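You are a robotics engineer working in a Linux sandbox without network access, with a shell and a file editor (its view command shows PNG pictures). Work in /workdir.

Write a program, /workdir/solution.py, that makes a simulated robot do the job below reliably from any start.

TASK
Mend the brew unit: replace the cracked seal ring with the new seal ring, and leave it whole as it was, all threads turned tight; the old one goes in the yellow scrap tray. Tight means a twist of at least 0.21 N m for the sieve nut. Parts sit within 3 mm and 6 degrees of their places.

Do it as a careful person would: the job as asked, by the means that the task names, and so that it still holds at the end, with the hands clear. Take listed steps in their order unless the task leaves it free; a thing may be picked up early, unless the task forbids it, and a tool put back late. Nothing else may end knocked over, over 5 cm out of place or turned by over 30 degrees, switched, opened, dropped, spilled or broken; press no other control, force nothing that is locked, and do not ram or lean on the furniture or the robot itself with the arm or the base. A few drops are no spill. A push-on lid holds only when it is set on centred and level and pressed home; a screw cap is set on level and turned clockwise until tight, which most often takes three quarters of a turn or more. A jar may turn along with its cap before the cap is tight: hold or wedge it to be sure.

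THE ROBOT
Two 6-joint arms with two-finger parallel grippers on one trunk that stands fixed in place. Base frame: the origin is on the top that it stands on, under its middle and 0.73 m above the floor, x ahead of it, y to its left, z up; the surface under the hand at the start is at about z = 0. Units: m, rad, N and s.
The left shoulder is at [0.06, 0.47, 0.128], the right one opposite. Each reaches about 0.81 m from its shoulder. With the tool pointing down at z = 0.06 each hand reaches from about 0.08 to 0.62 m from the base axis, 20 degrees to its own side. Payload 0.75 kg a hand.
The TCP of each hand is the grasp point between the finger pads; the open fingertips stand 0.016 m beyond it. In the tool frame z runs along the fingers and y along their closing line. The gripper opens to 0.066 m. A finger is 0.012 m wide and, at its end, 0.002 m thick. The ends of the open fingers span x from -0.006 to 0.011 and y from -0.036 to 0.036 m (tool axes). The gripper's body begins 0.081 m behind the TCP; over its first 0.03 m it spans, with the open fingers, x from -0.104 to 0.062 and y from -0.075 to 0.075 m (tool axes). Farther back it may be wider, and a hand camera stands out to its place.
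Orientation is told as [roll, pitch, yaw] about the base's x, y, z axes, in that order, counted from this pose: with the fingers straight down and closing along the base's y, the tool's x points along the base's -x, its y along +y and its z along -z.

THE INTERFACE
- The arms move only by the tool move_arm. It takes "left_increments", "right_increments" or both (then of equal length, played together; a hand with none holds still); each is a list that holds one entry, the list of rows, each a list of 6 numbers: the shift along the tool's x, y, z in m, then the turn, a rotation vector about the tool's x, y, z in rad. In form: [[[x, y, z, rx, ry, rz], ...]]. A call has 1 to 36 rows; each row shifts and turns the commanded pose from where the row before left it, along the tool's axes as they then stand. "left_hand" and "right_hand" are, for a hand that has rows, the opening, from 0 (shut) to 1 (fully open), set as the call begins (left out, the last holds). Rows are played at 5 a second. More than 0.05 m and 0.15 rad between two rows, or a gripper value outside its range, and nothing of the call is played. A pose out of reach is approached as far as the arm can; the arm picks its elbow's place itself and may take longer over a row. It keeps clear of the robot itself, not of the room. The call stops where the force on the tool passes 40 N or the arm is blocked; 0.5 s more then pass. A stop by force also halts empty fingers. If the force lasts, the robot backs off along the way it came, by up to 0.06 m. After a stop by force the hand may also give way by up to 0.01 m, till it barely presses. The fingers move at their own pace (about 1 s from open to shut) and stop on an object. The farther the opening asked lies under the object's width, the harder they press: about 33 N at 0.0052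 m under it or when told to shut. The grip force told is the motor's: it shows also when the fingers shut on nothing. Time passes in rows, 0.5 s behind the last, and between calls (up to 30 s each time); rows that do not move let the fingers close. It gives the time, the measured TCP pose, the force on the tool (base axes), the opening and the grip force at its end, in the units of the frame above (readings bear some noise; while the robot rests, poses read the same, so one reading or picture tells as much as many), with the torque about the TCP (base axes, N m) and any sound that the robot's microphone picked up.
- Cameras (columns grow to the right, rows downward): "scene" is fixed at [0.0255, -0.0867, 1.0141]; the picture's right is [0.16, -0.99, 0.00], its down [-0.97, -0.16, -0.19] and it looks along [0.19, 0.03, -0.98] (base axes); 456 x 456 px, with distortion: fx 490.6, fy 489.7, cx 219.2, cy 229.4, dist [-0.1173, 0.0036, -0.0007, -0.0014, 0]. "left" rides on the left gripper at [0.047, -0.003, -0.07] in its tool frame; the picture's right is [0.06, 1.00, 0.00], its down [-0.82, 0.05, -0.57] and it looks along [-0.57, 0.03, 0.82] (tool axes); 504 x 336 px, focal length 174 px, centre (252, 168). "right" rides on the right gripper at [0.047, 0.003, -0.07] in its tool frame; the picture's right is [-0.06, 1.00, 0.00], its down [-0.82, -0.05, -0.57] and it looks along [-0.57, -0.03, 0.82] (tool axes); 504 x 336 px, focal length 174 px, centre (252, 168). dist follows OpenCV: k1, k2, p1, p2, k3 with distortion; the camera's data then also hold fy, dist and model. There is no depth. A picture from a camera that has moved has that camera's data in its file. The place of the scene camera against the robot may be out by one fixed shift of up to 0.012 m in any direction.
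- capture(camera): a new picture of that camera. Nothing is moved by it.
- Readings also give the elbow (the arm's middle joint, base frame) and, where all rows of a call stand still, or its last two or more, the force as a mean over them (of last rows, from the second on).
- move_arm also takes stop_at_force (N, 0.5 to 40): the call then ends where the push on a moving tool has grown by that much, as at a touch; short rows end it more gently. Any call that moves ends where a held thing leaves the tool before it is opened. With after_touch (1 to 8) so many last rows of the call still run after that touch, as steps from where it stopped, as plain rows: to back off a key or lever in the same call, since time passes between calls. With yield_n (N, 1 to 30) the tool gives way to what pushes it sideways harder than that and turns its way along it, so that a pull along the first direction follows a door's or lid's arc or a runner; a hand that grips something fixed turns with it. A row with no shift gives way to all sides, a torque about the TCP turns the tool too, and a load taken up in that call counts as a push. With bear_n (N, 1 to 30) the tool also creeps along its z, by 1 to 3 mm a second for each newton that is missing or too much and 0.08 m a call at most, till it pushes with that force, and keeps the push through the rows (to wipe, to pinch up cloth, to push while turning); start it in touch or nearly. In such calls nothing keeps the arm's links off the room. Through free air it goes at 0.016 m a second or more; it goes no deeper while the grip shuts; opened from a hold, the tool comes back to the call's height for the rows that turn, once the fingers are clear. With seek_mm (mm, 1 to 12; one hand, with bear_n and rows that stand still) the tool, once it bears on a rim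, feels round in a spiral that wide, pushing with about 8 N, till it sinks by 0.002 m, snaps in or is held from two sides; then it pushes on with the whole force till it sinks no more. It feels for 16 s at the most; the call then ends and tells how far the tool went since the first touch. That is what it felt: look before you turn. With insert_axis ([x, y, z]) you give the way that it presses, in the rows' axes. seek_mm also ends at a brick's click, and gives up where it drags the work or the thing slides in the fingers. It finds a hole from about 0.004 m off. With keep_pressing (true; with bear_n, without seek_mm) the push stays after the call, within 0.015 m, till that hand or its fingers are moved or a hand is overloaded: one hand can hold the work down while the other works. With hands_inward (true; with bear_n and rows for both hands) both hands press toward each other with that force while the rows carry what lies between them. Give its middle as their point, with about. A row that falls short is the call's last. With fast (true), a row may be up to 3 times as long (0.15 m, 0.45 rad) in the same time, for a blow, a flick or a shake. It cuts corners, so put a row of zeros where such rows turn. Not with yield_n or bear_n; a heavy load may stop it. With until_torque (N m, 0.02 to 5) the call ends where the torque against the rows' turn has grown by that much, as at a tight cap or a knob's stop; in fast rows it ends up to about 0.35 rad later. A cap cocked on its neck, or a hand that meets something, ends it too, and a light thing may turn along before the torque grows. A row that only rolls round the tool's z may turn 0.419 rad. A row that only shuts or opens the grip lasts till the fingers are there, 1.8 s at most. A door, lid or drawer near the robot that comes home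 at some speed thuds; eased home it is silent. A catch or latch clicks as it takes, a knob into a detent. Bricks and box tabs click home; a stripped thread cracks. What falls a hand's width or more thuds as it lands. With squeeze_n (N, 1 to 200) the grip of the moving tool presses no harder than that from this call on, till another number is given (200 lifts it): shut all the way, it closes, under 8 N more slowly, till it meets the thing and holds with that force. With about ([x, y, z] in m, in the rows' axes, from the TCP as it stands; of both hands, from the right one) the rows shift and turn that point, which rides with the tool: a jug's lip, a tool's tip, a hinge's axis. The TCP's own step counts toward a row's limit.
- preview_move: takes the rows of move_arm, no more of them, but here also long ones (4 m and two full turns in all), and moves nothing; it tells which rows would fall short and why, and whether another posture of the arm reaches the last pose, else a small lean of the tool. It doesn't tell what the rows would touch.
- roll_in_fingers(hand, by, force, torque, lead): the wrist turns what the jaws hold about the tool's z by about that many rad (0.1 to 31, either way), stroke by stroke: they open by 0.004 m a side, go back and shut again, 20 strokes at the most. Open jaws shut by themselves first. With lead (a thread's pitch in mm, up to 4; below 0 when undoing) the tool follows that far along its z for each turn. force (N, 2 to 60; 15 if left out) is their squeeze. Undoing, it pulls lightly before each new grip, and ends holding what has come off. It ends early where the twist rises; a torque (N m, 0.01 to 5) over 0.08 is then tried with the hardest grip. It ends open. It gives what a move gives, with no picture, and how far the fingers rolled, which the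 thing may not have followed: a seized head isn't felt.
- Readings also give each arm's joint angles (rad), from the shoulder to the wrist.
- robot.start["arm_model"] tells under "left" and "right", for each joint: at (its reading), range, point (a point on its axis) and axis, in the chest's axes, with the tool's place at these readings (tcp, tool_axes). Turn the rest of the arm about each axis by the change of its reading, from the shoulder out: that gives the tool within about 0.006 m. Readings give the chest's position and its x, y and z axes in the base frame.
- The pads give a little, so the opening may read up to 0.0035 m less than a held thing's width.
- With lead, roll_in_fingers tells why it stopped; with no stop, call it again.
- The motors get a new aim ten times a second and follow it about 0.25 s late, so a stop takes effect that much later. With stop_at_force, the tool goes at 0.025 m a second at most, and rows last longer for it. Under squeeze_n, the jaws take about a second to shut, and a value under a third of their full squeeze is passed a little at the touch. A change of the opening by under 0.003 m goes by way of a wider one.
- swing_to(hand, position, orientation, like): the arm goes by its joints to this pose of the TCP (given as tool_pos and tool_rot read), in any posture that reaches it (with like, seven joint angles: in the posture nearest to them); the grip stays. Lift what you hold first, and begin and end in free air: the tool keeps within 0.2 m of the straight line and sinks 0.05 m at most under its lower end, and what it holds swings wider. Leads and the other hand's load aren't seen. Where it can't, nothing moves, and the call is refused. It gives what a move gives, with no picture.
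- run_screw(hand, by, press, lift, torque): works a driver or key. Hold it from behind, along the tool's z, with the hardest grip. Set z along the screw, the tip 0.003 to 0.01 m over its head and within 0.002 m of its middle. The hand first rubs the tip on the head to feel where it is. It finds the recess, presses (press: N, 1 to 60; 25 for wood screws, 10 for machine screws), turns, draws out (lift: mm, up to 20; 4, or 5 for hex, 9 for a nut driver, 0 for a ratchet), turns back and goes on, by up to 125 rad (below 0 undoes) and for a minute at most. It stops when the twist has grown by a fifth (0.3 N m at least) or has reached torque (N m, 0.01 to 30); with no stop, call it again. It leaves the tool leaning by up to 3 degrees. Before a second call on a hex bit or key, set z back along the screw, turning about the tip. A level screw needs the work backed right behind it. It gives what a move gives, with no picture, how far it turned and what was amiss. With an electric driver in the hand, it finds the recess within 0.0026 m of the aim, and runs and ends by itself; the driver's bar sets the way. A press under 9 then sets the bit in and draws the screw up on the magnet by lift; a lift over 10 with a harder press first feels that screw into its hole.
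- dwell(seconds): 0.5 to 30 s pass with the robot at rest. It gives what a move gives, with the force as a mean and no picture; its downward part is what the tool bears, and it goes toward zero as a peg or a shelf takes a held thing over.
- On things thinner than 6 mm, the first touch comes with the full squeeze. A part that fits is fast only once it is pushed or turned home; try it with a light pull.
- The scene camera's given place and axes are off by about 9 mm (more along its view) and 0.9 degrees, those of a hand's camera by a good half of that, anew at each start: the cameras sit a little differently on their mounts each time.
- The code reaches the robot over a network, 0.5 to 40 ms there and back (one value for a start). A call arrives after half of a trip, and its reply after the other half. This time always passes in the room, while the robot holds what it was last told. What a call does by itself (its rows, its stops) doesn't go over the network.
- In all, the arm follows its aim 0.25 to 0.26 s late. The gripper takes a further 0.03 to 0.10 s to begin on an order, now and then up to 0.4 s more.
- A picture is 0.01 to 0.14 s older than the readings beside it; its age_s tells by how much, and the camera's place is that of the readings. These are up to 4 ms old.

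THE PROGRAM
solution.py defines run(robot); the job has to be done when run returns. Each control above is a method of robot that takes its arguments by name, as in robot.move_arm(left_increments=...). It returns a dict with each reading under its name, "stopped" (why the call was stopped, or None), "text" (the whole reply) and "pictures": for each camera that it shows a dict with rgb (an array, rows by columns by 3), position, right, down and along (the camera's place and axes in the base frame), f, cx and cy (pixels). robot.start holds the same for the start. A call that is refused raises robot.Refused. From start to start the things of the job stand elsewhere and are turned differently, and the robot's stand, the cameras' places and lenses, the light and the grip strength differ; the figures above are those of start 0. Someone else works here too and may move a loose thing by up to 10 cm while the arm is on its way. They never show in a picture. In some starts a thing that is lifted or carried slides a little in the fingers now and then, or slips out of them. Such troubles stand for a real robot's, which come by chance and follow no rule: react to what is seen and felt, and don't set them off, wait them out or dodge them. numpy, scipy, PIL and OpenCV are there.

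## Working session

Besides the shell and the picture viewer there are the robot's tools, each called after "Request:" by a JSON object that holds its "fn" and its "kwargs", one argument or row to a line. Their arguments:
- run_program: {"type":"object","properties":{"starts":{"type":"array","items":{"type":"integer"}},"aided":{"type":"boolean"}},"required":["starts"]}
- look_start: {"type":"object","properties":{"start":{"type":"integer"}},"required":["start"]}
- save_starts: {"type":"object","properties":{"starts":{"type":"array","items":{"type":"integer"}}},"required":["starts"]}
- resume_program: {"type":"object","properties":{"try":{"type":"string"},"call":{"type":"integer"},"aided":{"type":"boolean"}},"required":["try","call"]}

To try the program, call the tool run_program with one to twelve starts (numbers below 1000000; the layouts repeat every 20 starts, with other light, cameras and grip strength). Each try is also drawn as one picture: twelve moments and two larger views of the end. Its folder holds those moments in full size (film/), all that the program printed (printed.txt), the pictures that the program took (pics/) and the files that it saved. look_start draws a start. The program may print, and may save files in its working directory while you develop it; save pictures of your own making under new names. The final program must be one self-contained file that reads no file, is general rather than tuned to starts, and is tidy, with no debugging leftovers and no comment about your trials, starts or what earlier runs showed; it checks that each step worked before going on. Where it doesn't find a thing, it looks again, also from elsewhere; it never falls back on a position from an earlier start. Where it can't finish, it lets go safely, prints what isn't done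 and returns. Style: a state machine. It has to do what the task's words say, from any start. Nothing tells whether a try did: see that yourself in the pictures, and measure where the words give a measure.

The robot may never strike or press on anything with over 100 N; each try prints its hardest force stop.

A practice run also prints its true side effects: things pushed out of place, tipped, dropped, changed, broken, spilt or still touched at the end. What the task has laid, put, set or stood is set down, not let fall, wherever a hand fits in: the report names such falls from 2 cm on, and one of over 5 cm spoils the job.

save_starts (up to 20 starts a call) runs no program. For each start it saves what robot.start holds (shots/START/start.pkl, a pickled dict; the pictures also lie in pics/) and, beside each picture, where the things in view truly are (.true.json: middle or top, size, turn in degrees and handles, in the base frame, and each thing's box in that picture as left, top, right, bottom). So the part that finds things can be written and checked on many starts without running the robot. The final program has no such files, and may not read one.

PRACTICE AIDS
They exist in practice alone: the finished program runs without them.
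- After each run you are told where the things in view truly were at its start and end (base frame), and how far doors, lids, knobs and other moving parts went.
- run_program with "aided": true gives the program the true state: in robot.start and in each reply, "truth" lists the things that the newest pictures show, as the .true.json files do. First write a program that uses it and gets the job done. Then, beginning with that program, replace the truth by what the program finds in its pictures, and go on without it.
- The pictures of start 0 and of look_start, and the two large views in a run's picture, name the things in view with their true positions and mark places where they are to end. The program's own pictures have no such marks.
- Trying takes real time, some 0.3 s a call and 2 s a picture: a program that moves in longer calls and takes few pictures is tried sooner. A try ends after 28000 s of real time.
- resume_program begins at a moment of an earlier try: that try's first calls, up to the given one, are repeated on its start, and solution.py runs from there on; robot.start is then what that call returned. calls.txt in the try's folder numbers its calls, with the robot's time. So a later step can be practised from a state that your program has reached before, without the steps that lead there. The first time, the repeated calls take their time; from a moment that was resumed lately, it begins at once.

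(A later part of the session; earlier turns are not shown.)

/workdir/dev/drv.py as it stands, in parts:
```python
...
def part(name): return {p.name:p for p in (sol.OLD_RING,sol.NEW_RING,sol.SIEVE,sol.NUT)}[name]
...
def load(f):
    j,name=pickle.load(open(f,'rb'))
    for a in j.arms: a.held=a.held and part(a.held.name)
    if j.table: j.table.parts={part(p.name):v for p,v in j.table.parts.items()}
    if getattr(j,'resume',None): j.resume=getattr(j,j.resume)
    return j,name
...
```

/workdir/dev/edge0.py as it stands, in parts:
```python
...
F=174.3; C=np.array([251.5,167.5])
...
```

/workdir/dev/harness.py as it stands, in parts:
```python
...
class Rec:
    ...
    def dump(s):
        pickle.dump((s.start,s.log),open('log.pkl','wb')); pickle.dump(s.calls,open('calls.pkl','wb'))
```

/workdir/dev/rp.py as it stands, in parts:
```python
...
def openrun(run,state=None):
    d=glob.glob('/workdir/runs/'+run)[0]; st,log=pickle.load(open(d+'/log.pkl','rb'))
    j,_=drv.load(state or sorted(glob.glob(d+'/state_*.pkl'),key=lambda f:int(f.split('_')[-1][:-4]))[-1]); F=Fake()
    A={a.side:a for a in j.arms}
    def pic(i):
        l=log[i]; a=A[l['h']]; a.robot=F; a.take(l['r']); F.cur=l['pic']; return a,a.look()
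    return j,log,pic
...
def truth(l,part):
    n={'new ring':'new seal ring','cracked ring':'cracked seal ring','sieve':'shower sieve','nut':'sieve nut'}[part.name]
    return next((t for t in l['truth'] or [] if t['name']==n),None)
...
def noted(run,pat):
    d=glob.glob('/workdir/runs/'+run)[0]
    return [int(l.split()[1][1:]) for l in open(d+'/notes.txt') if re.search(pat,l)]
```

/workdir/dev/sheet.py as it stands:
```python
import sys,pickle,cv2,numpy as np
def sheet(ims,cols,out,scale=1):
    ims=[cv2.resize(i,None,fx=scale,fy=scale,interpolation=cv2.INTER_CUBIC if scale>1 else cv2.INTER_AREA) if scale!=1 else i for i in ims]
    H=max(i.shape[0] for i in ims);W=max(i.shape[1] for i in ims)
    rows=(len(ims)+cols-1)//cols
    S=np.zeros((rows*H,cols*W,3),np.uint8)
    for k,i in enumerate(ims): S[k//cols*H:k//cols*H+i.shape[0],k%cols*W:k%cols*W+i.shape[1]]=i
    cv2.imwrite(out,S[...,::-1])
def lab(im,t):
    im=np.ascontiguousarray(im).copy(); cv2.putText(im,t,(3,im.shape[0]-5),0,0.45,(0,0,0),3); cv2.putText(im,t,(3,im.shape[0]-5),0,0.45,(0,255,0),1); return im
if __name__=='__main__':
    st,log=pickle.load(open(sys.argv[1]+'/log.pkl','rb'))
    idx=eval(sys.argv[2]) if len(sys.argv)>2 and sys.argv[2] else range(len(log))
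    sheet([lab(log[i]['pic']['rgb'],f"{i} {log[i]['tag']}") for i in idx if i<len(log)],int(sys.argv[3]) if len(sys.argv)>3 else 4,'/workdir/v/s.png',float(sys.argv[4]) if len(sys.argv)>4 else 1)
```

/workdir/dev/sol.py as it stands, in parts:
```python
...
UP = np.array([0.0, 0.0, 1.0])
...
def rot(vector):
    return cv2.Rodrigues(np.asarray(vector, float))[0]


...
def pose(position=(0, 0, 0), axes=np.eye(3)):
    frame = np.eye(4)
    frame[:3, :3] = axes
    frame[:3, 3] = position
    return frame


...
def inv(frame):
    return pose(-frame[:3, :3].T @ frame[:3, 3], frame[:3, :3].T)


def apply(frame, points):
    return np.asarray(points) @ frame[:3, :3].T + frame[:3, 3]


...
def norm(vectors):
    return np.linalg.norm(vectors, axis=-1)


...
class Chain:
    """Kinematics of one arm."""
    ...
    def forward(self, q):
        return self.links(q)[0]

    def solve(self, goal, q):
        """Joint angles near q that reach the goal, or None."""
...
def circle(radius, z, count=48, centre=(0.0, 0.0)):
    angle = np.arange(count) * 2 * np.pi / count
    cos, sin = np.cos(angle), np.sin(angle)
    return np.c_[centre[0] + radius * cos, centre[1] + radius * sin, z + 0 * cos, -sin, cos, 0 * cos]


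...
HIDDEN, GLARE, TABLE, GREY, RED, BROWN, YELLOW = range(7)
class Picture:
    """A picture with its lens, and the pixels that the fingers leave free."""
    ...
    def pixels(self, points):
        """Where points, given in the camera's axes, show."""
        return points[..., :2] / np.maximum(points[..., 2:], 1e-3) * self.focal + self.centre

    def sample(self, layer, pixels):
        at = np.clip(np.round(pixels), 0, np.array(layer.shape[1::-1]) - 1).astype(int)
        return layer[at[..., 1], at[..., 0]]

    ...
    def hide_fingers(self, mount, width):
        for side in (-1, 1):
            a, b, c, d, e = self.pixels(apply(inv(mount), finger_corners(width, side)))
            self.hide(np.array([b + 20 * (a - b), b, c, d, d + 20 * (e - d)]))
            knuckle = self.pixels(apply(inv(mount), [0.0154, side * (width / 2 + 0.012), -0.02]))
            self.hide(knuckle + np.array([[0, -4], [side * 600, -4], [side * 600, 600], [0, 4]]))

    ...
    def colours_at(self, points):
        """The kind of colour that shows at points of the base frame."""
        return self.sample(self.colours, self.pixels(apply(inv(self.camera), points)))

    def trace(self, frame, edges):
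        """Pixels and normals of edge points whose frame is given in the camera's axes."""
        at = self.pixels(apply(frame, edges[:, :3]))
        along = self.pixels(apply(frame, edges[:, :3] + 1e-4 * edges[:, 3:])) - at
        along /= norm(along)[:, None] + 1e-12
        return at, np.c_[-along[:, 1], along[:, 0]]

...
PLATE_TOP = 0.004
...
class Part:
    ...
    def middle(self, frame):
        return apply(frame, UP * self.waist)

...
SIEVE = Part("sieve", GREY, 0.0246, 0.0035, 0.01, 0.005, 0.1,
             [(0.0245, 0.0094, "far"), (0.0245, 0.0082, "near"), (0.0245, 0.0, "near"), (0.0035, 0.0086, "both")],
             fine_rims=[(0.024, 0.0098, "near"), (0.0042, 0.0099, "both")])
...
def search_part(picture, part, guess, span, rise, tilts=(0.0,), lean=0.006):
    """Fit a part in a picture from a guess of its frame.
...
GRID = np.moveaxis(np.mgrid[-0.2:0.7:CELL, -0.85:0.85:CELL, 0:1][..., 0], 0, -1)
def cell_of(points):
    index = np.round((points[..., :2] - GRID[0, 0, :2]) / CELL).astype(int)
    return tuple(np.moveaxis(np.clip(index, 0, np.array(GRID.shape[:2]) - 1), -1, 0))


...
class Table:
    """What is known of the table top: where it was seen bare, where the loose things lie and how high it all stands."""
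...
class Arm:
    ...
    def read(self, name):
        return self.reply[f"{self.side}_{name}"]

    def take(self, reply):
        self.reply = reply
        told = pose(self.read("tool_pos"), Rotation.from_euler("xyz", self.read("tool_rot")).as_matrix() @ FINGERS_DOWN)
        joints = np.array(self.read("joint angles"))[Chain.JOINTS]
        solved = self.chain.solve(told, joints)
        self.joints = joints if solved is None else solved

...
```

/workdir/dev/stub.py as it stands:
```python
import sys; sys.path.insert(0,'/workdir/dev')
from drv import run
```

View /tmp/m.png

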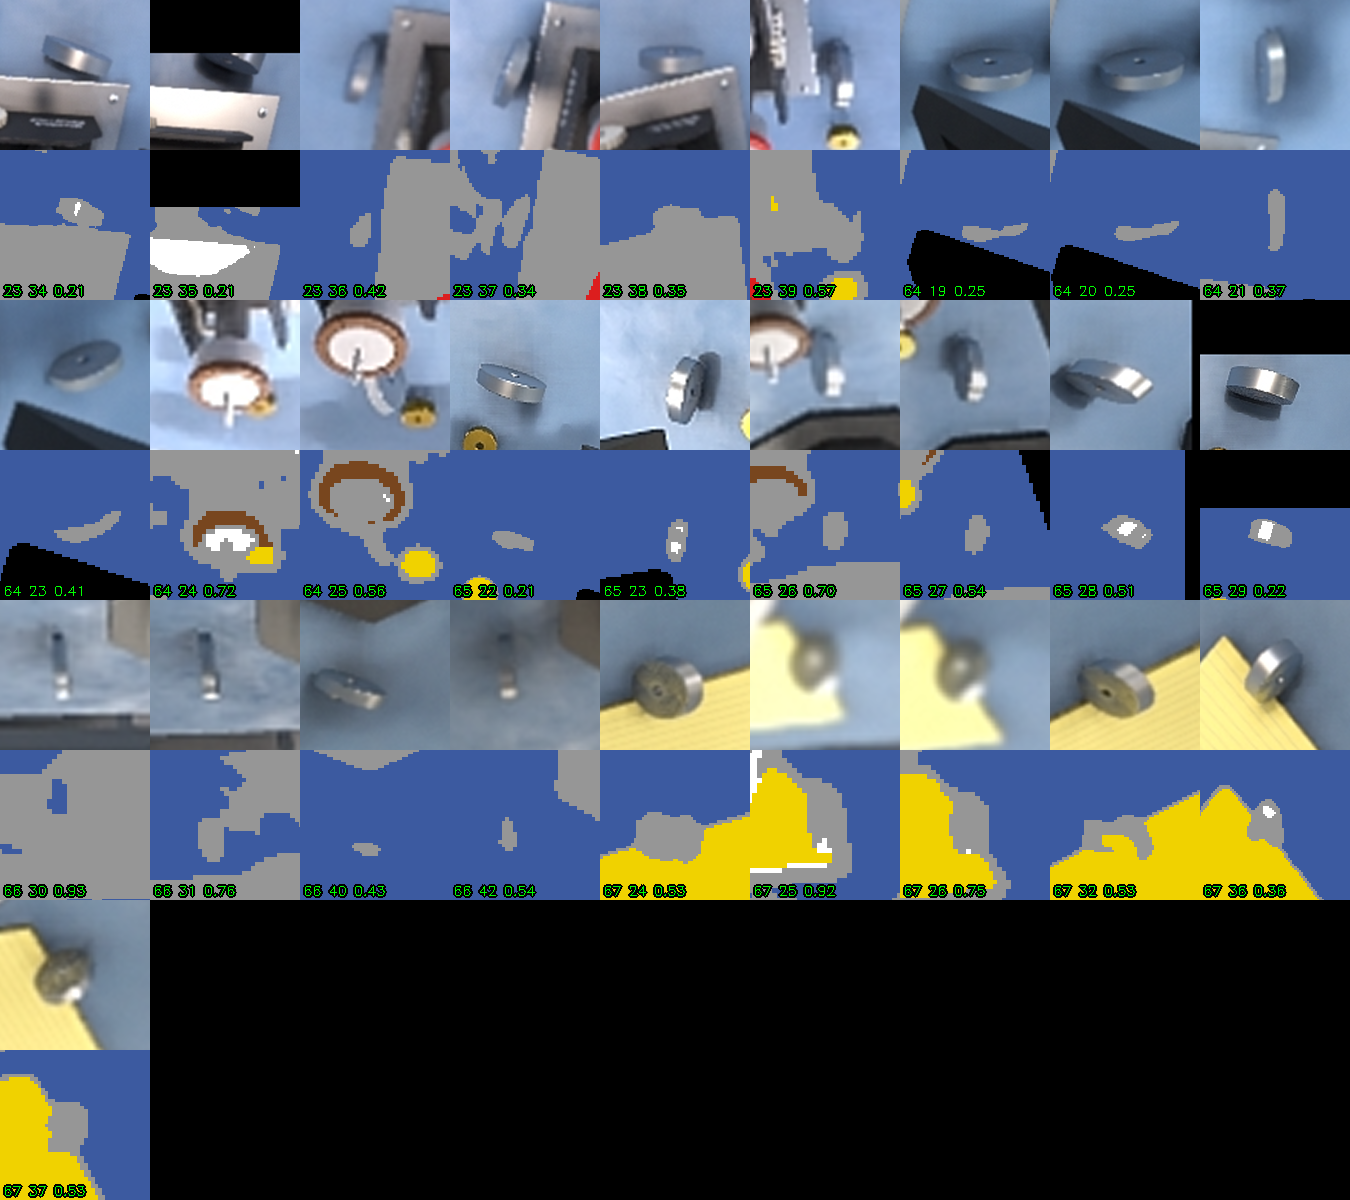

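```bash
cd /workdir; cp dev/stub.py solution.py
```

```text
(no output)
```

Request:
{"fn": "run_program", "kwargs": {
  "starts": [103],
  "aided": true
}}

```text
start 103: the program ran to its end; ended at 480 s after 274 calls; force stops 0; side effects: none; picture: runs/048_start103/film.png
truly, at the start (base frame, m): new seal ring middle [0.16, -0.044, 0.004], turned 22.0 degrees; shower sieve middle [0.31, 0.09, 0.105], turned -90.0 degrees; sieve nut middle [0.31, 0.09, 0.118], turned -90.0 degrees; cracked seal ring middle [0.31, 0.09, 0.096], turned -90.0 degrees; yellow scrap tray top [0.323, -0.271, 0.004], turned -78.0 degrees; scrap tray middle [0.323, -0.271, 0.013], turned -78.0 degrees; leaflet middle [0.611, 0.132, 0.133], turned -96.0 degrees
truly, at the end (base frame, m): new seal ring middle [0.311, 0.09, 0.096], turned 22.0 degrees; shower sieve middle [0.31, 0.09, 0.105], turned -96.0 degrees; sieve nut middle [0.31, 0.09, 0.118], turned 13.0 degrees; cracked seal ring middle [0.32, -0.27, 0.008], turned 79.0 degrees; yellow scrap tray top [0.324, -0.271, 0.004], turned -78.0 degrees; scrap tray middle [0.324, -0.271, 0.013], turned -78.0 degrees
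The brew unit is mended.
```

```bash
cd /workdir; cp dev/keep/solution_045.py solution.py; grep -A8 "not in the hand" runs/048_start103/notes.txt | cut -c1-200; ls runs/048_start103
```

```text
calls.pkl
calls.txt
film
film.png
log.pkl
notes.txt
pics
printed.txt
solution.py
state_0.pkl
state_100.pkl
state_13.pkl
state_132.pkl
state_15.pkl
state_169.pkl
state_188.pkl
state_204.pkl
state_22.pkl
state_253.pkl
state_271.pkl
state_78.pkl
state_86.pkl
```

```bash
cd /workdir/dev; cat ../runs/045_start103/pics/204_left.json; nproc; cat > s2.py <<'EOF'
from rp import *
import json,copy
S=[]   # name, table, picture, true centre or None
def add(name,j,p,c): p.colours; S.append((name,j.table,p,c))
for run in ['039_start23','047_start64','047_start65','047_start66','047_start67','047_start60','047_start61','047_start68']:
    j,log,pic=openrun(run); seen=[]
    if j.table.known.shape!=GRID.shape[:2]:
        t=Table(j.survey.unit,[a.chain.shoulder for a in j.arms]); t.parts,t.tray=j.table.parts,j.table.tray; j.table=t
        for i in range(len(log)): t.known|=pic(i)[1].colours_at(GRID)==TABLE
    first=noted(run,'INJECT|not in the hand')[-1]+1
    c=next((np.array(t['centre']) for l in log[::-1][:len(log)-first] if (t:=truth(l,SIEVE))),None)
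    if c is not None and c[2]<0: c=None
    j.table.parts.pop(SIEVE,None); j.table.refuted=[]
    for i in range(first,len(log)):
        a,p=pic(i)
        if any(norm(s-p.camera[:3,3])<.01 for s in seen): continue
        seen.append(p.camera[:3,3]); add(f'{run[-2:]}_{i}',j,p,c)
j,log,pic=openrun('048_start103','/workdir/runs/048_start103/state_188.pkl'); j.table.parts.pop(SIEVE); A={a.side:a for a in j.arms}; given={}
for i,l in enumerate(log[:8]):
    a=A[l['h']]; a.take(l['r']); given[a.side]=inv(a.chain.forward(a.joints))@Picture(l['pic']).camera
seen=[]
for f in sorted(glob.glob('/workdir/runs/045_start103/pics/[23]*.png')):
    d=json.load(open(f[:-3]+'json')); d['rgb']=cv2.imread(f)[...,::-1].copy(); a=A[f.split('_')[-1][:-4]]
    p=Picture(d); tool=p.camera@inv(given[a.side]); qs=[q for l in log if l['h']==a.side and (q:=a.chain.solve(tool,np.array(l['r'][a.side+'_joint angles'])[Chain.JOINTS])) is not None]
    q=np.median(qs,0); p.camera=a.chain.forward(q+a.zeros)@a.mount; p.hide_fingers(a.mount,.066)
    if any(norm(s-p.camera[:3,3])<.01 for s in seen): continue
    seen.append(p.camera[:3,3]); add('103_'+f.split('/')[-1][:3],j,p,np.array([.288,.147,.028]))
for s in S: del s[2].tones
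pickle.dump(S,open('/tmp/standing.pkl','wb')); print(len(S))
EOF
python3 s2.py
```

```text
{"position": [0.2647, 0.1379, 0.2287], "right": [-0.0582, 0.9968, -0.0554], "down": [0.8032, 0.0798, 0.5902], "along": [0.5928, -0.0101, -0.8053], "f": 174.3, "cx": 252.0, "cy": 168.0, "age_s": 0.094}2Traceback (most recent call last):
  File "/workdir/dev/s2.py", line 18, in <module>
    j,log,pic=openrun('048_start103','/workdir/runs/048_start103/state_188.pkl'); j.table.parts.pop(SIEVE); A={a.side:a for a in j.arms}; given={}
                                                                                  ~~~~~~~~~~~~~~~~~^^^^^^^
KeyError: <sol.Part object at 0x7fe1c6598910>
```

```bash
cd /workdir/dev; sed -i 's/state_188/state_169/' s2.py; python3 s2.py; cat > s3.py <<'EOF'
from rp import *
import time
S=pickle.load(open('/tmp/standing.pkl','rb'))
def coarse(picture,part,places):
    seen, slopes = inv(picture.camera), picture.slopes(1.5) * picture.free[..., None, None]
    rims = np.vstack([circle(part.radius, z - part.waist, 18) for z in (0, part.height)])
    busy = cv2.blur(np.minimum(np.sqrt((slopes**2).sum((2,3))),4),(21,21))
    at=picture.pixels(apply(seen,places))
    places=places[(picture.sample(busy,at)>1.2)&(picture.sample(picture.free,at)>0)]
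    if not len(places): return []
    scores=[]
    yaws=np.arange(16) * np.pi / 16
    for yaw in yaws:
        axes = rot(UP * yaw) @ rot([0, np.pi / 2, 0])
        edges = (rims.reshape(-1,3)@axes.T).reshape(-1,6) + np.c_[places, 0 * places][:, None]
        at, normals = picture.trace(seen, edges.reshape(-1, 6))
        s=picture.sample(slopes, at)
        across=norm(np.einsum("pcd,pd->pc", s, normals)); along=norm(np.einsum("pcd,pd->pc", s, normals[:,::-1]*[1,-1]))
        scores.append(((across-along)/(across+along+1.5)).reshape(len(places), -1).mean(1))
    scores=np.array(scores); out=[]
    for _ in range(4):
        y,k=np.unravel_index(scores.argmax(),scores.shape); out.append((scores[y,k],places[k],yaws[y],len(places))); scores[:,norm(places-places[k])<.02]=-1
    return out
if __name__=='__main__':
  for name,table,p,c in S:
    p.tones=np.sqrt(p.rgb.astype(np.float32)*255); eye=p.camera[:3,3]; t=time.time()
    relief=table.relief()[...,0]; places=GRID[::2,::2].reshape(-1,3); places=places[(relief[cell_of(places)]<=PLATE_TOP)&(norm(places-eye)<min(.5,2*eye[2]))]
    places=places+UP*(relief[cell_of(places)][:,None]+SIEVE.radius-.001)
    sight=np.linspace(places,eye,30); places=places[(relief[cell_of(sight)]<sight[...,2]).all(0)]
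    R=coarse(p,SIEVE,places); vis=c is not None and norm(places-c).min()<.008 and p.sample(p.free,p.pixels(apply(inv(p.camera),c)))
    print(name,'VIS %.2f'%norm(c-eye) if vis else '',R and R[0][3],*['%.2f%s'%(s,'*' if c is not None and norm(q-c)<.015 else '') for s,q,y,n in R[:4 if vis else 1]],'%.1fs'%(time.time()-t),end='\n' if vis else ' | ')
EOF
python3 s3.py | cut -c1-2500
```

```text
218
23_34 VIS 0.21 2010 0.44 0.38 0.34 0.33* 0.5s
23_35 VIS 0.21 1777 0.38 0.38 0.33 0.32 0.4s
23_36 VIS 0.42 3203 0.71 0.66 0.65 0.64 0.6s
23_37 VIS 0.34 2851 0.50 0.49 0.47 0.47 0.6s
23_38 VIS 0.35 2673 0.54 0.45 0.42 0.39 0.5s
23_39  2350 0.56 0.5s | 23_40 VIS 0.43 3173 0.48 0.47 0.46 0.46 0.6s
23_41 VIS 0.42 3262 0.51 0.49 0.47 0.47 0.6s
23_42 VIS 0.22 1861 0.47 0.42 0.41 0.38 0.4s
23_43  1315 0.59 0.3s | 23_44 VIS 0.21 2022 0.34 0.32 0.30 0.30 0.4s
23_45  1757 0.65 0.4s | 23_46 VIS 0.37 2338 0.61 0.51 0.47 0.45 0.5s
23_47 VIS 0.34 2829 0.55 0.50 0.49 0.44 0.6s
23_48 VIS 0.34 2744 0.56 0.51 0.49 0.46 0.6s
23_49 VIS 0.37 3593 0.67 0.55 0.45 0.43 0.7s
23_50 VIS 0.34 3318 0.60 0.57 0.52 0.42 0.6s
23_51  2881 0.41 0.6s | 23_52  2643 0.53 0.6s | 23_54  3257 0.78 0.7s | 23_55  3104 0.72 0.7s | 23_72 VIS 0.22 2798 0.53 0.47 0.37 0.31* 0.6s
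23_73  2770 0.52 0.7s | 23_74 VIS 0.22 2177 0.48 0.35* 0.35* 0.32 0.5s
23_75 VIS 0.31 1796 0.38 0.38* 0.36 0.35 0.5s
64_18  1610 0.54 0.4s | 64_19 VIS 0.25 1587 0.35 0.35 0.32 0.31 0.4s
64_21 VIS 0.37 3132 0.59 0.56 0.56 0.54 0.6s
64_22  2865 0.76 0.6s | 64_23 VIS 0.41 2488 0.72 0.54 0.53 0.40 0.5s
64_24  2774 0.59 0.6s | 64_25  3350 0.71 0.7s | 64_26  3193 0.55 0.7s | 64_27 VIS 0.22 1837 0.39 0.34 0.33 0.32 0.4s
64_28 VIS 0.24 1505 0.63 0.58 0.56 0.54 0.4s
64_29  1516 0.76 0.5s | 64_30 VIS 0.43 2914 0.47 0.41 0.41 0.40 0.7s
64_31 VIS 0.35 3229 0.63 0.63 0.60 0.59 0.8s
64_32  3056 0.62 0.6s | 64_33 VIS 0.38 3806 0.67 0.56 0.47 0.46 0.8s
64_34  2976 0.77 0.6s | 64_35 VIS 0.39 2760 0.56 0.50 0.47 0.47 0.6s
64_36  3070 0.64 0.6s | 64_37  3017 0.64 0.6s | 64_39  3547 0.59 0.8s | 64_40  592 0.49 0.2s | 64_41  3331 0.50 0.6s | 65_22 VIS 0.21 1970 0.40 0.39 0.37 0.36 0.5s
65_23 VIS 0.38 3078 0.74 0.73 0.72 0.70 0.6s
65_24  2738 0.65 0.5s | 65_25  2260 0.55 0.4s | 65_26  3265 0.62 0.6s | 65_27  3260 0.58 0.6s | 65_28  4157 0.68 0.7s | 65_29 VIS 0.22 1603 0.38 0.38 0.38 0.36 0.3s
65_30  387 0.18 0.2s | 65_31  1554 0.57 0.3s | 65_38  2360 0.55 0.5s | 65_39 VIS 0.30 1478 0.43 0.42 0.39 0.36 0.4s
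65_46 VIS 0.24 1796 0.42 0.38 0.37 0.37 0.4s
65_47 VIS 0.31 1633 0.52 0.47 0.45 0.44 0.4s
65_48  1561 0.45 0.3s | 65_49 VIS 0.25 1882 0.48 0.47 0.47 0.45 0.4s
65_57  1058 0.52 0.2s | 66_24  1855 0.36 0.4s | 66_25  1628 0.50 0.4s | 66_27  3110 0.64 0.6s | 66_28  2729 0.47 0.5s | 66_29  3875 0.59 0.7s | 66_30  2802 0.57 0.6s | 66_31  3737 0.79 0.7s | 66_32  3332 0.67 0.6s | 66_33  1765 0.41 0.4s | 66_34  1211 0.48 0.3s | 66_35  2007 0.37 0.4s | 66_36  1980 0.58 0.4s | 66_37  3611 0.64 0.7s | 66_38  2528 0.69 0.5s | 66_39  3232 0.64 0.6s | 66_40 VIS 0.43 3499 0.80 0.78 0.77 0.76 0.6s
66_41  2998 0.77 0.6s | 66_42  2505 0.48 0.4s | 66_43  4071 0.59 0.7s | 66_44  2512 0.66 0.5s | 66_45  3479 0.63 0.6s | 66_46  3395 0.69 0.7s | 66_47  1578 0.42 0.3s | 66_48  3770 0.56 0.7s | 67_19  1088 0.39 0.3s | 67_20  990 0.41 0.3s | 67_22  2836 0.61 0.6s | 67_23  2026 0.63 0.4s | 67_24  2293 0.55 0.5s | 67_25  2531 0.66 0.5s | 67_26  3564 0.59 0.6s | 67_27  3329 0.56 0.7s | 67_28  1239 0.43 0.3s | 67_29  1322 0.56 0.3s | 67_30  1134 0.33 0.3s | 67_31  1387 0.66 0.3s | 67_32  2608 0.50 0.5s | 67_33  2185 0.67 0.4s | 67_34  2770 0.70 0.5s | 67_35  3173 0.60 0.6s | 67_36 VIS 0.36 3362 0.80 0.76 0.75 0.68 0.6s
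67_37  2514 0.61 0.5s | 67_38  3088 0.55 0.6s | 67_39  3127 0.65 0.6s | 67_40  3145 0.67 0.6s | 67_41  3417 0.62 0.6s | 67_42  1773 0.66 0.4s | 67_43  2648 0.57 0.5s | 60_25  2097 0.59 0.4s | 60_26  1985 0.50 0.4s | 60_28  3041 0.74 0.6s | 60_29  3210 0.66 0.6s | 60_30  3116 0.52 0.6s | 60_31  2828 0.61 0.5s | 60_32  3352 0.69 0.7s | 60_33  3510 0.64 0.6s | 60_34  1944 0.59 0.4s | 60_35  1688 0.49 0.4s | 60_36  2158 0.61 0.4s | 60_37  2114 0.61 0.4s | 60_38  2726 0.64 0.5s | 60_39  3119 0.56 0.6s | 60_40  3075 0.55 0.6s | 60_41  3406 0.67 0.6s | 60_42  2482 0.77 0.5s | 60_43  2724 0.54 0.6s | 60_44  3187 0.46 0.6s | 60_45  3090 0.70 0.6s | 60_47  3806 0.62 0.7s | 60_48  687 0.47 0.2s | 60_49  3380 0.66 0.6s | 60_71  3260 0.63 0.6s | 61_23  1975 0.40 0.4s | 61_24  2195 0.49 0.4s | 61_26  2919 0.65 0.6s | 61_27  3253 0.74 0.6s | 61_28  3405 0.63 0.6s | 61_29  2856 0.58 0.5s | 61_30  3397 0.61 0.6s | 61_31  3131 0.75 0.6s | 61_32  2027 0.61 0.4s | 61_33  1898 0.56 0.4s | 61_34  375 0.23 0.1s | 61_35  788 0.38 0.2s | 61_36  2415 0.55 0.5s | 61_43  2739 0.60 0.5s | 61_44  2787 0.50 0.5s | 61_45  2140 0.49 0.5s | 61_46  2232 0.51 0.5s | 61_47  3300 0.56 0.6s | 61_48  2679 0.75 0.6s | 61_49  3525 0.76 0.7s | 61_50  4120 0.62 0.8s | 61_51  2812 0.77 0.6s | 61_52  2903 0.55 0.6s | 61_53  3538 0.56 0.7s | 61_54  2982 0.73 0.6s | 61_55  3515 0.68 0.7s | 61_56  3413 0.66 0.7s | 61_57  1778 0.54 0.4s | 61_58  3224 0.67 0.6s | 61_70  362 0.21 0.2s | 68_18  2098 0.39 0.5s | 68_19  2246 0.55 0.5s | 68_21  3042 0.62 0.6s | 68_22  2792 0.47 0.6s | 68_23  2597 0.44 0.5s | 68_24  2304 0.64 0.5s | 68_25  3411 0.58 0.7s | 68_26  3290 0.59 0.7s | 68_27  2125 0.36 0.5s | 68_28  2086 0.63 0.5s | 68_29  2058 0.31 0.4s | 68_30  2562 0.51 0.5s | 68_31  3762 0.56 0.7s | 68_32  3088 0.55 0.6s | 68_33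  3631 0.66 0.7s | 68_34  2212 0.71 0.4s | 68_35  2987 0.55 0.6s | 68_36  3140 0.62 0.6s | 68_37  2881 0.57 0.6s | 68_38  3037 0.50 0.6s | 68_39  2901 0.65 0.6s | 68_40  693 0.57 0.2s | 68_41  3059 0.42 0.6s | 103_204 VIS 0.21 1699 0.37 0.31 0.31 0.31 0.4s
103_206 VIS 0.40 3122 0.75 0.69 0.69 0.64 0.6s
103_208 VIS 0.35 2904 0.46 0.46 0.45 0.43 0.6s
103_211 VIS 0.36 2557 0.39 0.38 0.38 0.37 0.6s
103_214  2311 0.67 0.5s | 103_216  3031 0.53 0.6s | 103_218  3168 0.44 0.7s | 103_222 VIS 0.21 1996 0.41 0.41 0.40 0.39 0.4s
103_224  1275 0.60 0.3s | 103_226  1837 0.35 0.4s | 103_230  2032 0.64 0.4s | 103_233 VIS 0.39 2315 0.50 0.41 0.40 0.37 0.5s
103_235 VIS 0.33 2863 0.53 0.51 0.49 0.48 0.6s
103_240 VIS 0.37 3432 0.67 0.62 0.48 0.47 0.7s
103_242  1053 0.62 0.3s | 103_244  3251 0.60 0.6s | 103_248  3137 0.42 0.6s | 103_250  2670 0.53 0.6s | 103_252  2799 0.46 0.6s | 103_254  3453 0.78 0.7s | 103_256  584 0.47 0.2s | 103_259  3214 0.69 0.5s | 103_266  1822 0.38 0.4s | 103_268  1738 0.37 0.4s | 103_314 VIS 0.20 2723 0.55 0.42 0.42 0.39 0.5s
103_316  2921 0.54 0.6s | 103_318  2385 0.48 0.5s | 103_321  1132 0.38 0.3s | 103_329 VIS 0.33 2705 0.61 0.54 0.52 0.50 0.6s
```

```bash
cd /workdir/dev; cat > s4.py <<'EOF'
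from rp import *
import time
S=pickle.load(open('/tmp/standing.pkl','rb'))
def search_standing(picture, part, middle):
    seen, sight = inv(picture.camera), picture.camera[:3, 3] - middle
    fits=[]
    for yaw in np.arange(20) * np.pi / 10:
        for tilt in (1.57,1.25):
            axes = rot(UP * yaw) @ rot([0, tilt, 0])
            if axes[:,2]@sight>0:
                fits.append(search_part(picture, part, seen @ pose(middle - UP * part.waist, rot(UP*yaw)), 0.008, 0.002, (tilt,), 0.15))
    return max(fits,key=lambda f:f.hits)
ims=[]
for name,table,p,c in S:
    p.tones=np.sqrt(p.rgb.astype(np.float32)*255); eye=p.camera[:3,3]; t=time.time()
    if c is None or norm(c-eye)>.45: continue
    q=apply(inv(p.camera),c); u=p.pixels(q)
    if not p.sample(p.free,u): continue
    f=search_standing(p,SIEVE,c+[.003,-.002,0]); F=p.camera@f.frame
    print(name,'%.2f'%norm(c-eye),f.hits,'%.2f'%f.share,(SIEVE.middle(F)-c)*1000,F[:3,2]*100,'%.1fs'%(time.time()-t))
    r=int(.045*p.focal/q[2])+4; M=np.array([[80/r,0,80-u[0]*80/r],[0,80/r,80-u[1]*80/r]]); im=cv2.warpAffine(p.rgb,M,(160,160),flags=cv2.INTER_CUBIC)
    for v in p.pixels(apply(f.frame,SIEVE.edges(inv(f.frame)[:3,3])[:,:3])): cv2.circle(im,tuple((M@[*v,1]).round().astype(int)),0,(255,0,0),-1)
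    ims.append(lab(im,name+' %.2f'%f.share))
sheet(ims,9,'/tmp/m.png')
EOF
python3 s4.py
```

```text
23_34 0.21 43 0.44 [ 1.3 -8.5 -0.3] [89.8 32.3 29.8] 0.3s
23_35 0.21 68 0.71 [5.2 3.1 1.6] [99.7 -0.9 -8.1] 0.3s
23_36 0.42 70 0.71 [-0.6 -4.6  0.2] [-98.8   9.3 -12.4] 0.2s
23_37 0.34 61 0.63 [-3.7  7.3 -0.7] [ 94.5 -15.2  28.9] 0.3s
23_38 0.35 71 0.73 [-1.1 -3.3  0.2] [98.  -1.7 19.6] 0.3s
23_40 0.43 71 0.73 [ 1.7 -5.5 -0. ] [ 91.6 -36.8 -16.1] 0.2s
23_41 0.42 55 0.62 [-2.5 -4.6  0.3] [ 95.6 -29.2   0.9] 0.2s
23_42 0.22 75 0.82 [4.7 5.9 0.1] [99.6 -1.6 -9.1] 0.3s
23_44 0.21 54 0.55 [ -1.5 -13.    1. ] [94.7 -1.7 32.1] 0.3s
23_46 0.37 46 0.47 [ -1.1 -11.1   0.9] [-10.3  96.1  25.5] 0.2s
23_47 0.34 75 0.77 [4.8 2.3 0.1] [99.6 -0.2 -9.5] 0.3s
23_48 0.34 80 0.82 [ 6.2 -2.3  0.4] [ 99.2  -0.9 -13. ] 0.3s
23_49 0.37 49 0.51 [-3.9  5.5  0.3] [95.9  0.6 28.3] 0.2s
23_50 0.34 71 0.73 [-2.2  3.4 -0.5] [-96.4  26.2  -3.3] 0.3s
23_72 0.22 40 0.50 [-3.2  2.9 -0.4] [ 92.6 -37.8  -2.2] 0.3s
23_73 0.27 45 0.46 [11.8  1.3 -0.2] [48.1 87.6 -2.9] 0.2s
23_74 0.22 73 0.76 [-5.  -6.1 -0. ] [-97.   24.1  -1.4] 0.3s
23_75 0.31 62 0.65 [-5.5 -2.7 -0.3] [-75.9 -49.2  42.7] 0.2s
64_19 0.25 37 0.39 [-5.7 -9.1  0.7] [-99.6   7.4   5.7] 0.3s
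64_21 0.37 67 0.69 [-7.7  4.1  0.4] [-96.6 -25.9  -1.5] 0.2s
64_23 0.41 85 0.88 [-6.6  7.1 -0.9] [-96.3 -26.8  -3.5] 0.2s
64_27 0.22 52 0.54 [-8.2  5.8  1.2] [-95.2 -30.3  -3.7] 0.3s
64_28 0.24 51 0.52 [ 0.8 -4.2  0.9] [97.2 21.  10.7] 0.2s
64_30 0.43 59 0.88 [-6.5  6.8 -0.1] [-94.  -33.9  -3.1] 0.2s
64_31 0.35 55 0.63 [-6.8  6.3  1.1] [-95.4 -29.9  -2.3] 0.3s
64_33 0.38 68 0.70 [-8.2  5.9 -1.7] [-94.9 -31.2  -4.7] 0.3s
64_35 0.39 69 0.71 [-8.2  4.6 -0.8] [-95.4 -29.7  -4.6] 0.2s
65_22 0.21 66 0.67 [ 4.7 -9.   0.4] [-97.9  20.3  -0.7] 0.4s
65_23 0.38 75 0.77 [  7.5 -11.3   0.5] [ 97.6 -21.9  -1.4] 0.3s
65_29 0.22 51 0.52 [ 8.6 -9.   0.8] [ 95.5 -29.8   0.2] 0.3s
65_39 0.30 65 0.66 [13.6 -5.8  0.2] [-29.  -95.6  -3.9] 0.3s
65_46 0.24 80 0.82 [  6.1 -10.6   0.5] [ 98.1 -19.4  -2.5] 0.2s
65_47 0.31 69 0.80 [ 7.5 -9.3 -1.9] [ 98.3 -18.3  -3.2] 0.2s
65_49 0.25 67 0.68 [ 6.9 -8.1  0.1] [ 98.5 -16.9  -2. ] 0.2s
66_40 0.43 69 0.71 [ 12.7 -13.1  -0.7] [-99.9  -4.2  -2.1] 0.3s
67_36 0.36 69 0.71 [6.6 4.9 0.1] [95.6  9.2 27.8] 0.3s
103_204 0.21 61 0.63 [ 7.5 -4.3 -0.2] [  8.7 -99.6  -0.3] 0.4s
103_206 0.40 65 0.71 [-11.3   3.3  -2. ] [-36.5  44.9  81.6] 0.3s
103_208 0.35 62 0.64 [-9.   3.2  0. ] [ 9.3 89.8 43. ] 0.4s
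103_211 0.36 62 0.63 [ 2.6 -3.5 -0. ] [27.9 94.6 16.7] 0.3s
103_222 0.21 64 0.67 [10.6 -7.5  1.6] [  1.4  98.4 -17.6] 0.3s
103_226 0.24 63 0.64 [13.  -9.   0.7] [11.3 95.  29.1] 0.3s
103_230 0.29 38 0.50 [-1.3 -6.2 -0.9] [94.8  2.6 31.7] 0.2s
103_233 0.39 62 0.63 [-2.3 -8.6  0.2] [-29.3 -95.5  -4.8] 0.3s
103_235 0.33 74 0.76 [-9.1  4.  -2.6] [11.3 90.4 41.3] 0.4s
103_240 0.37 57 0.60 [ -1.4 -11.2   0.1] [  2.3 -95.2  30.6] 0.3s
103_244 0.33 87 0.89 [  5.6 -10.   -0.2] [ 6.  99.2 11.5] 0.3s
103_266 0.23 53 0.54 [ 8.6 -0.1  1.6] [-20.3  90.4  37.5] 0.3s
103_268 0.22 61 0.64 [ 0.7 -7.7 -1. ] [10.  96.2 25.4] 0.3s
103_314 0.20 57 0.59 [ 4.8 -3.   0.3] [  7.8 -99.7  -1.8] 0.3s
103_318 0.23 43 0.48 [ -6.  -12.3  -0.5] [-99.7   1.4  -8.2] 0.2s
103_321 0.32 52 0.57 [ 8.6 -5.3 -2.7] [ 22.6 -87.2  43.4] 0.2s
103_329 0.33 69 0.71 [  4.4 -10.    0.4] [  9.3  98.7 -13.1] 0.4s
```

View /tmp/m.png

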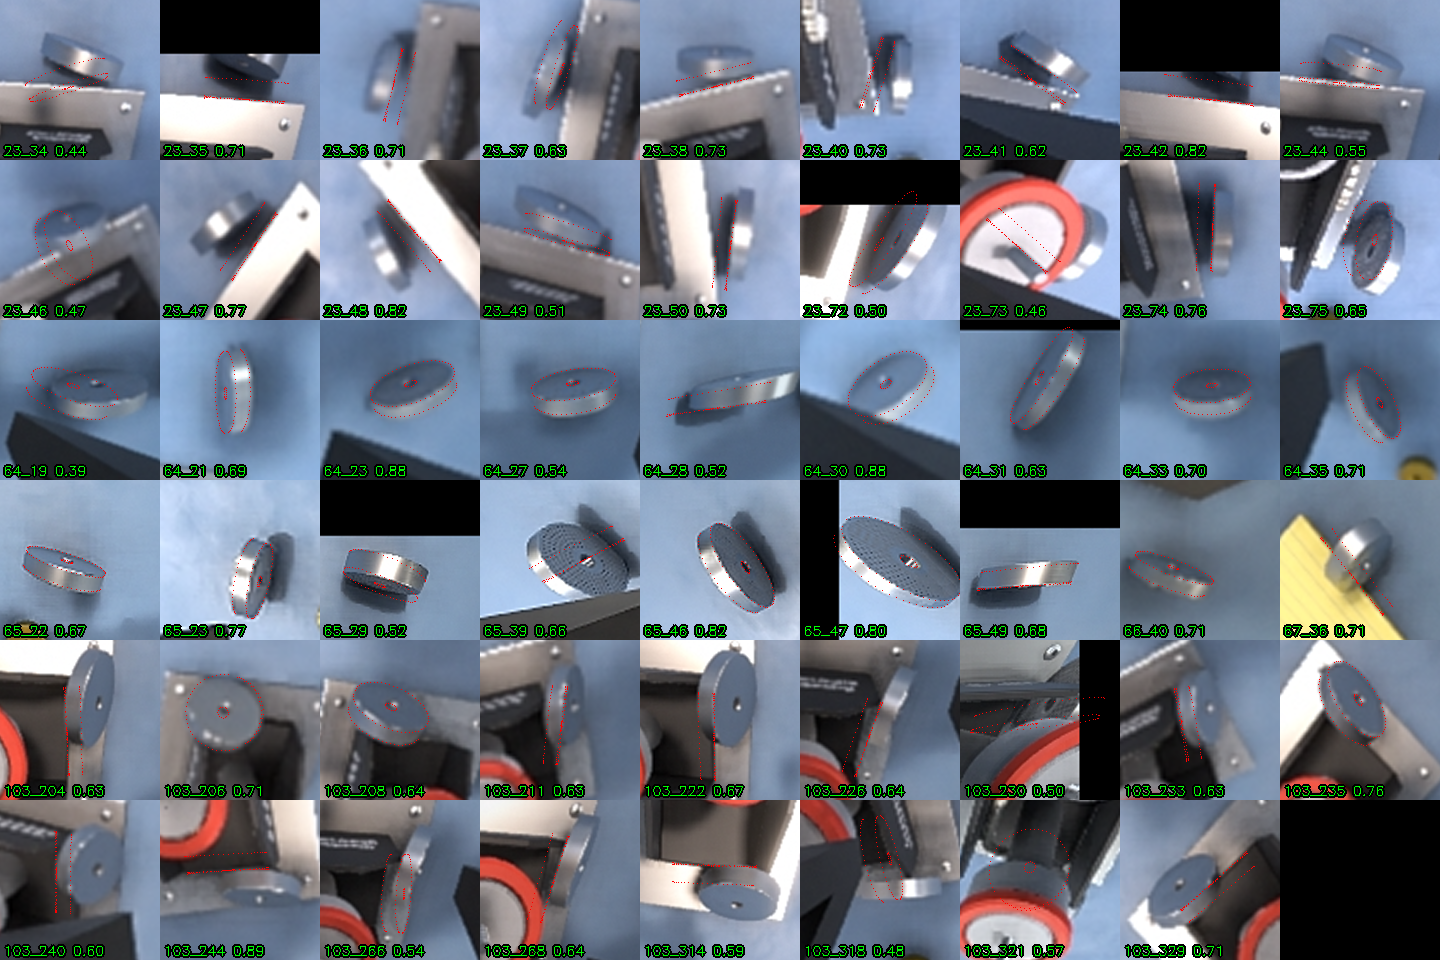

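```bash
cd /workdir/dev; cat > s5.py <<'EOF'
from rp import *
import time,sys
S=pickle.load(open('/tmp/standing.pkl','rb'))
AXES=[rot(UP*yaw)@rot([0,np.pi/2,0]) for yaw in np.arange(16)*np.pi/16]+[rot(UP*yaw)@rot([0,1.15,0]) for yaw in np.arange(32)*np.pi/16]
def evidence(picture,part,middles,axes,slopes):
    eye=picture.camera[:3,3]; sight=eye-middles; facing=sight@axes[:,2]/norm(sight)
    face=(circle(part.radius,0,20).reshape(-1,3)@axes.T).reshape(-1,6)
    upper=face[face[:,2]>0.3*part.radius]
    side=np.c_[np.sign(facing)[:,None]*axes[:,2]*part.waist,0*middles][:,None]
    edges=np.concatenate([face+side,upper-side],1)+np.c_[middles,0*middles][:,None]
    at,n=picture.trace(inv(picture.camera),edges.reshape(-1,6))
    s=picture.sample(slopes,at)
    return (s*(n[:,0]-1j*n[:,1])**2).real.reshape(len(middles),-1).mean(1),np.abs(facing)
def field(p,blur):
    s=p.slopes(blur); g=s[...,0]+1j*s[...,1]
    return (g**2).sum(2)/((np.abs(g)**2).sum(2)+4)*p.free
if __name__=='__main__':
  out={}
  for name,table,p,c in S:
    run=name.split('_')[0]
    if run not in sys.argv[2:] or len(out.get(run,()))>=25: continue
    p.tones=np.sqrt(p.rgb.astype(np.float32)*255); eye=p.camera[:3,3]; t=time.time()
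    relief=table.relief()[...,0]; M=(GRID+UP*(relief[...,None]+SIEVE.radius-.001)).reshape(-1,3); F=field(p,1.2)
    busy=cv2.blur(np.abs(F),(15,15))
    k=np.flatnonzero((relief.ravel()<=PLATE_TOP)&(norm(M-eye)<min(.55,2*eye[2]))&(p.sample(p.free,p.pixels(apply(inv(p.camera),M)))>0))
    sight=np.linspace(M[k],eye,30); k=k[(relief[cell_of(sight)]<sight[...,2]).all(0)]
    b=p.sample(busy,p.pixels(apply(inv(p.camera),M[k]))); blank=k[b<=.15]; k=k[b>.15]
    R=np.array([evidence(p,SIEVE,M[k],A,F) for A in AXES]).astype(np.float16)
    out.setdefault(run,[]).append((name,c,k,blank,R,eye,b[b>.15]))
  pickle.dump(out,open(sys.argv[1],'wb')); print(len(k),time.time()-t)
EOF
export OMP_NUM_THREADS=1 OPENBLAS_NUM_THREADS=1; python3 s5.py /tmp/v1.pkl 23 64 65 66 & python3 s5.py /tmp/v2.pkl 67 60 68 103; wait
cat > s6.py <<'EOF'
from rp import *
import sys
bias=float(sys.argv[1]); M=GRID.reshape(-1,3)
for f in ('/tmp/v1.pkl','/tmp/v2.pkl'):
  for run,L in pickle.load(open(f,'rb')).items():
    V=np.zeros((48,len(M)),np.float32); print(run,end=': ')
    for name,c,k,blank,R,eye,b in L:
        s,w=R[:,0].astype(np.float32),R[:,1].astype(np.float32)
        V[:,k]+=np.minimum(2*w,1)*(s-bias); V[:,blank]-=bias*.8
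        near=norm((M-c)[:,:2])<.02 if c is not None else M[:,0]>9; B=V.max(0)
        far=norm((M-c)[:,:2])>.04 if c is not None else ~near
        print('%d/%d'%(100*B[near].max(initial=0),100*B[far].max()),end=' ')
    print('false at',M[far][B[far].argmax()][:2]*1000,'best',M[B.argmax()][:2]*1000,V[:,B.argmax()].argmax(),c)
EOF
python3 s6.py 0.15
```

```text
21481 4.1548590660095215
13554 2.455570697784424
23: 47/37 55/55 67/67 103/84 141/102 141/112 151/114 159/119 159/142 159/142 199/151 199/150 217/178 235/191 249/191 277/208 313/208 313/209 313/209 311/216 311/216 313/216 313/216 316/216 319/216 false at [250.   0.] best [217.5 112.5] 31 [0.2 0.1 0. ]
64: 0/29 34/55 67/78 67/98 111/147 111/150 111/134 111/126 148/126 164/126 164/142 197/147 227/170 227/221 258/221 258/221 279/242 279/253 279/253 279/267 279/267 279/267 false at [260. 100.] best [327.5 277.5] 2 [0.3 0.3 0. ]
65: 38/30 45/43 45/65 45/86 45/86 64/97 85/98 116/108 116/99 116/119 116/143 122/155 161/143 178/143 178/140 190/143 190/151 false at [250. 135.] best [102.5 237.5] 46 [0.1 0.2 0. ]
66: 0/34 0/62 0/64 0/69 2/79 2/84 2/101 2/122 2/123 2/123 2/126 2/141 16/139 16/154 16/188 38/195 38/195 25/202 25/203 25/214 25/229 25/236 25/236 25/243 false at [410. -85.] best [410. -85.] 0 [0.2 0.5 0. ]
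67: 0/28 0/51 0/73 0/101 56/121 56/122 56/127 56/137 56/148 56/148 56/156 56/166 94/173 94/173 94/173 94/206 90/206 117/227 117/227 117/227 117/227 117/227 117/227 117/227 false at [220.  152.5] best [220.  152.5] 31 [0.4 0.5 0. ]
60: 0/59 0/59 0/74 0/105 0/145 0/146 0/144 0/152 0/173 0/173 0/197 0/197 0/197 0/227 0/252 0/252 0/252 0/252 0/254 0/258 0/258 0/258 0/238 0/238 false at [212.5  50. ] best [212.5  50. ] 32 None
68: 0/28 0/62 0/75 0/104 0/137 0/139 0/139 0/142 0/142 0/142 0/151 0/163 0/191 0/218 0/227 0/227 0/251 0/267 0/267 0/267 0/285 0/285 0/285 false at [262.5  92.5] best [262.5  92.5] 33 None
103: 39/46 72/50 102/66 120/83 120/89 120/102 120/103 175/129 175/129 175/134 175/132 196/144 227/152 269/165 269/165 287/175 287/193 287/193 287/193 287/208 287/208 287/208 287/221 287/240 325/240 false at [255. 105.] best [280.  152.5] 23 [0.3 0.1 0. ]
```

```bash
cd /workdir/dev; python3 - <<'EOF'
s=open('s5.py').read()
s=s.replace('''    return (s*(n[:,0]-1j*n[:,1])**2).real.reshape(len(middles),-1).mean(1),np.abs(facing)''','''    m=((n[:,0]-1j*n[:,1])**2).reshape(len(middles),-1)
    return (s.reshape(m.shape)*(m-m.mean(1,keepdims=True))).real.mean(1),np.abs(facing)''')
s=s.replace("relief=table.relief()[...,0];","wide=table.relief()[...,1]; relief=table.relief()[...,0];").replace("(relief.ravel()<=PLATE_TOP)","(wide.ravel()<=PLATE_TOP)")
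open('s5.py','w').write(s)
s=open('s6.py').read().replace("np.minimum(2*w,1)*(s-bias)","s-bias*np.minimum(2*w,1)"); open('s6.py','w').write(s)
EOF
export OMP_NUM_THREADS=1 OPENBLAS_NUM_THREADS=1; python3 s5.py /tmp/v1.pkl 23 64 65 66 & python3 s5.py /tmp/v2.pkl 67 60 68 103; wait; python3 s6.py 0.15;  python3 s6.py 0.22
```

```text
20506 3.8545634746551514
13175 2.7202343940734863
23: 35/29 50/41 66/41 79/48 112/62 112/60 115/54 119/73 119/73 119/73 147/73 147/69 158/64 187/74 212/74 230/74 255/74 255/74 255/103 247/121 247/124 247/124 247/124 250/124 262/124 false at [ 327.5 -222.5] best [217.5 112.5] 31 [0.2 0.1 0. ]
64: 0/23 32/40 54/56 54/64 93/112 93/108 93/96 93/110 122/110 131/110 131/110 159/132 171/150 171/167 198/189 198/189 226/189 226/197 226/199 226/199 226/199 226/215 false at [ 362.5 -117.5] best [327.5 277.5] 1 [0.3 0.3 0. ]
65: 35/19 52/41 52/52 52/52 52/52 85/52 96/54 115/54 115/54 115/54 115/54 133/54 182/74 191/88 191/88 194/92 194/92 false at [60.  -7.5] best [102.5 237.5] 15 [0.1 0.2 0. ]
66: 0/25 0/40 0/44 0/48 9/69 9/65 9/63 9/74 9/67 9/67 9/76 9/80 11/74 11/77 11/90 29/90 29/90 24/90 24/85 24/85 24/86 24/86 24/86 24/87 false at [  85. -130.] best [227.5 485. ] 10 [0.2 0.5 0. ]
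67: 0/28 0/39 0/34 0/42 58/45 58/53 58/59 58/61 58/61 58/61 58/61 58/69 102/69 102/77 102/82 102/82 94/82 134/82 134/80 134/90 134/90 134/90 134/90 134/98 false at [557.5 -40. ] best [367.5 477.5] 9 [0.4 0.5 0. ]
60: 0/39 0/39 0/54 0/62 0/76 0/72 0/86 0/86 0/92 0/99 0/99 0/99 0/104 0/125 0/131 0/155 0/155 0/167 0/167 0/167 0/167 0/167 0/167 0/167 false at [275.  252.5] best [275.  252.5] 38 None
68: 0/28 0/38 0/50 0/67 0/64 0/63 0/67 0/107 0/107 0/100 0/100 0/115 0/139 0/164 0/183 0/183 0/183 0/191 0/195 0/183 0/183 0/183 0/189 false at [385. -80.] best [385. -80.] 29 None
103: 35/43 65/43 99/47 119/55 119/55 119/55 119/64 156/64 156/64 156/64 156/68 178/68 204/71 240/71 240/71 251/88 251/88 251/91 251/91 251/119 251/119 251/136 251/136 251/136 294/136 false at [ 332.5 -217.5] best [280.  152.5] 23 [0.3 0.1 0. ]
23: 28/22 40/28 49/29 58/37 81/37 81/40 80/40 83/45 83/45 83/45 100/45 100/33 108/32 129/39 149/39 160/39 180/39 180/39 180/61 169/65 169/62 168/62 168/62 170/62 180/62 false at [ 330.  -222.5] best [217.5 112.5] 31 [0.2 0.1 0. ]
64: 0/19 25/27 40/46 40/57 72/98 72/93 72/75 72/80 100/80 98/80 98/80 128/98 139/108 139/123 159/134 159/134 181/134 181/134 181/131 181/131 181/131 181/140 false at [ 362.5 -117.5] best [327.5 277.5] 1 [0.3 0.3 0. ]
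65: 28/16 46/34 46/45 46/45 46/40 74/40 82/40 99/40 99/40 99/40 99/40 110/40 153/60 156/67 156/67 158/63 158/63 false at [60.  -7.5] best [102.5 237.5] 15 [0.1 0.2 0. ]
66: 0/18 0/26 0/30 0/33 4/51 4/51 4/37 4/38 4/37 4/37 4/37 4/37 8/37 8/50 8/56 15/56 15/56 15/56 15/55 15/55 15/55 15/55 15/55 15/55 false at [227.5 482.5] best [227.5 485. ] 10 [0.2 0.5 0. ]
67: 0/24 0/30 0/29 0/35 51/36 51/42 51/45 51/46 51/46 51/46 51/46 51/49 89/49 89/51 89/54 89/54 77/54 110/54 110/49 110/64 110/64 110/64 110/64 110/65 false at [557.5 -40. ] best [367.5 477.5] 9 [0.4 0.5 0. ]
60: 0/32 0/32 0/45 0/48 0/55 0/52 0/58 0/58 0/59 0/58 0/58 0/58 0/61 0/73 0/73 0/90 0/90 0/94 0/94 0/94 0/94 0/94 0/94 0/94 false at [275.  252.5] best [275.  252.5] 38 None
68: 0/23 0/27 0/43 0/53 0/43 0/44 0/42 0/72 0/72 0/63 0/63 0/67 0/85 0/104 0/116 0/116 0/116 0/117 0/115 0/97 0/97 0/97 0/96 false at [385. -85.] best [385. -85.] 28 None
103: 31/36 53/36 82/40 98/40 98/40 98/40 98/48 129/48 129/48 129/48 129/41 147/41 166/41 195/41 195/41 203/41 203/41 203/59 203/59 203/72 203/72 203/85 203/85 203/85 241/85 false at [ 330. -215.] best [280.  152.5] 23 [0.3 0.1 0. ]
```

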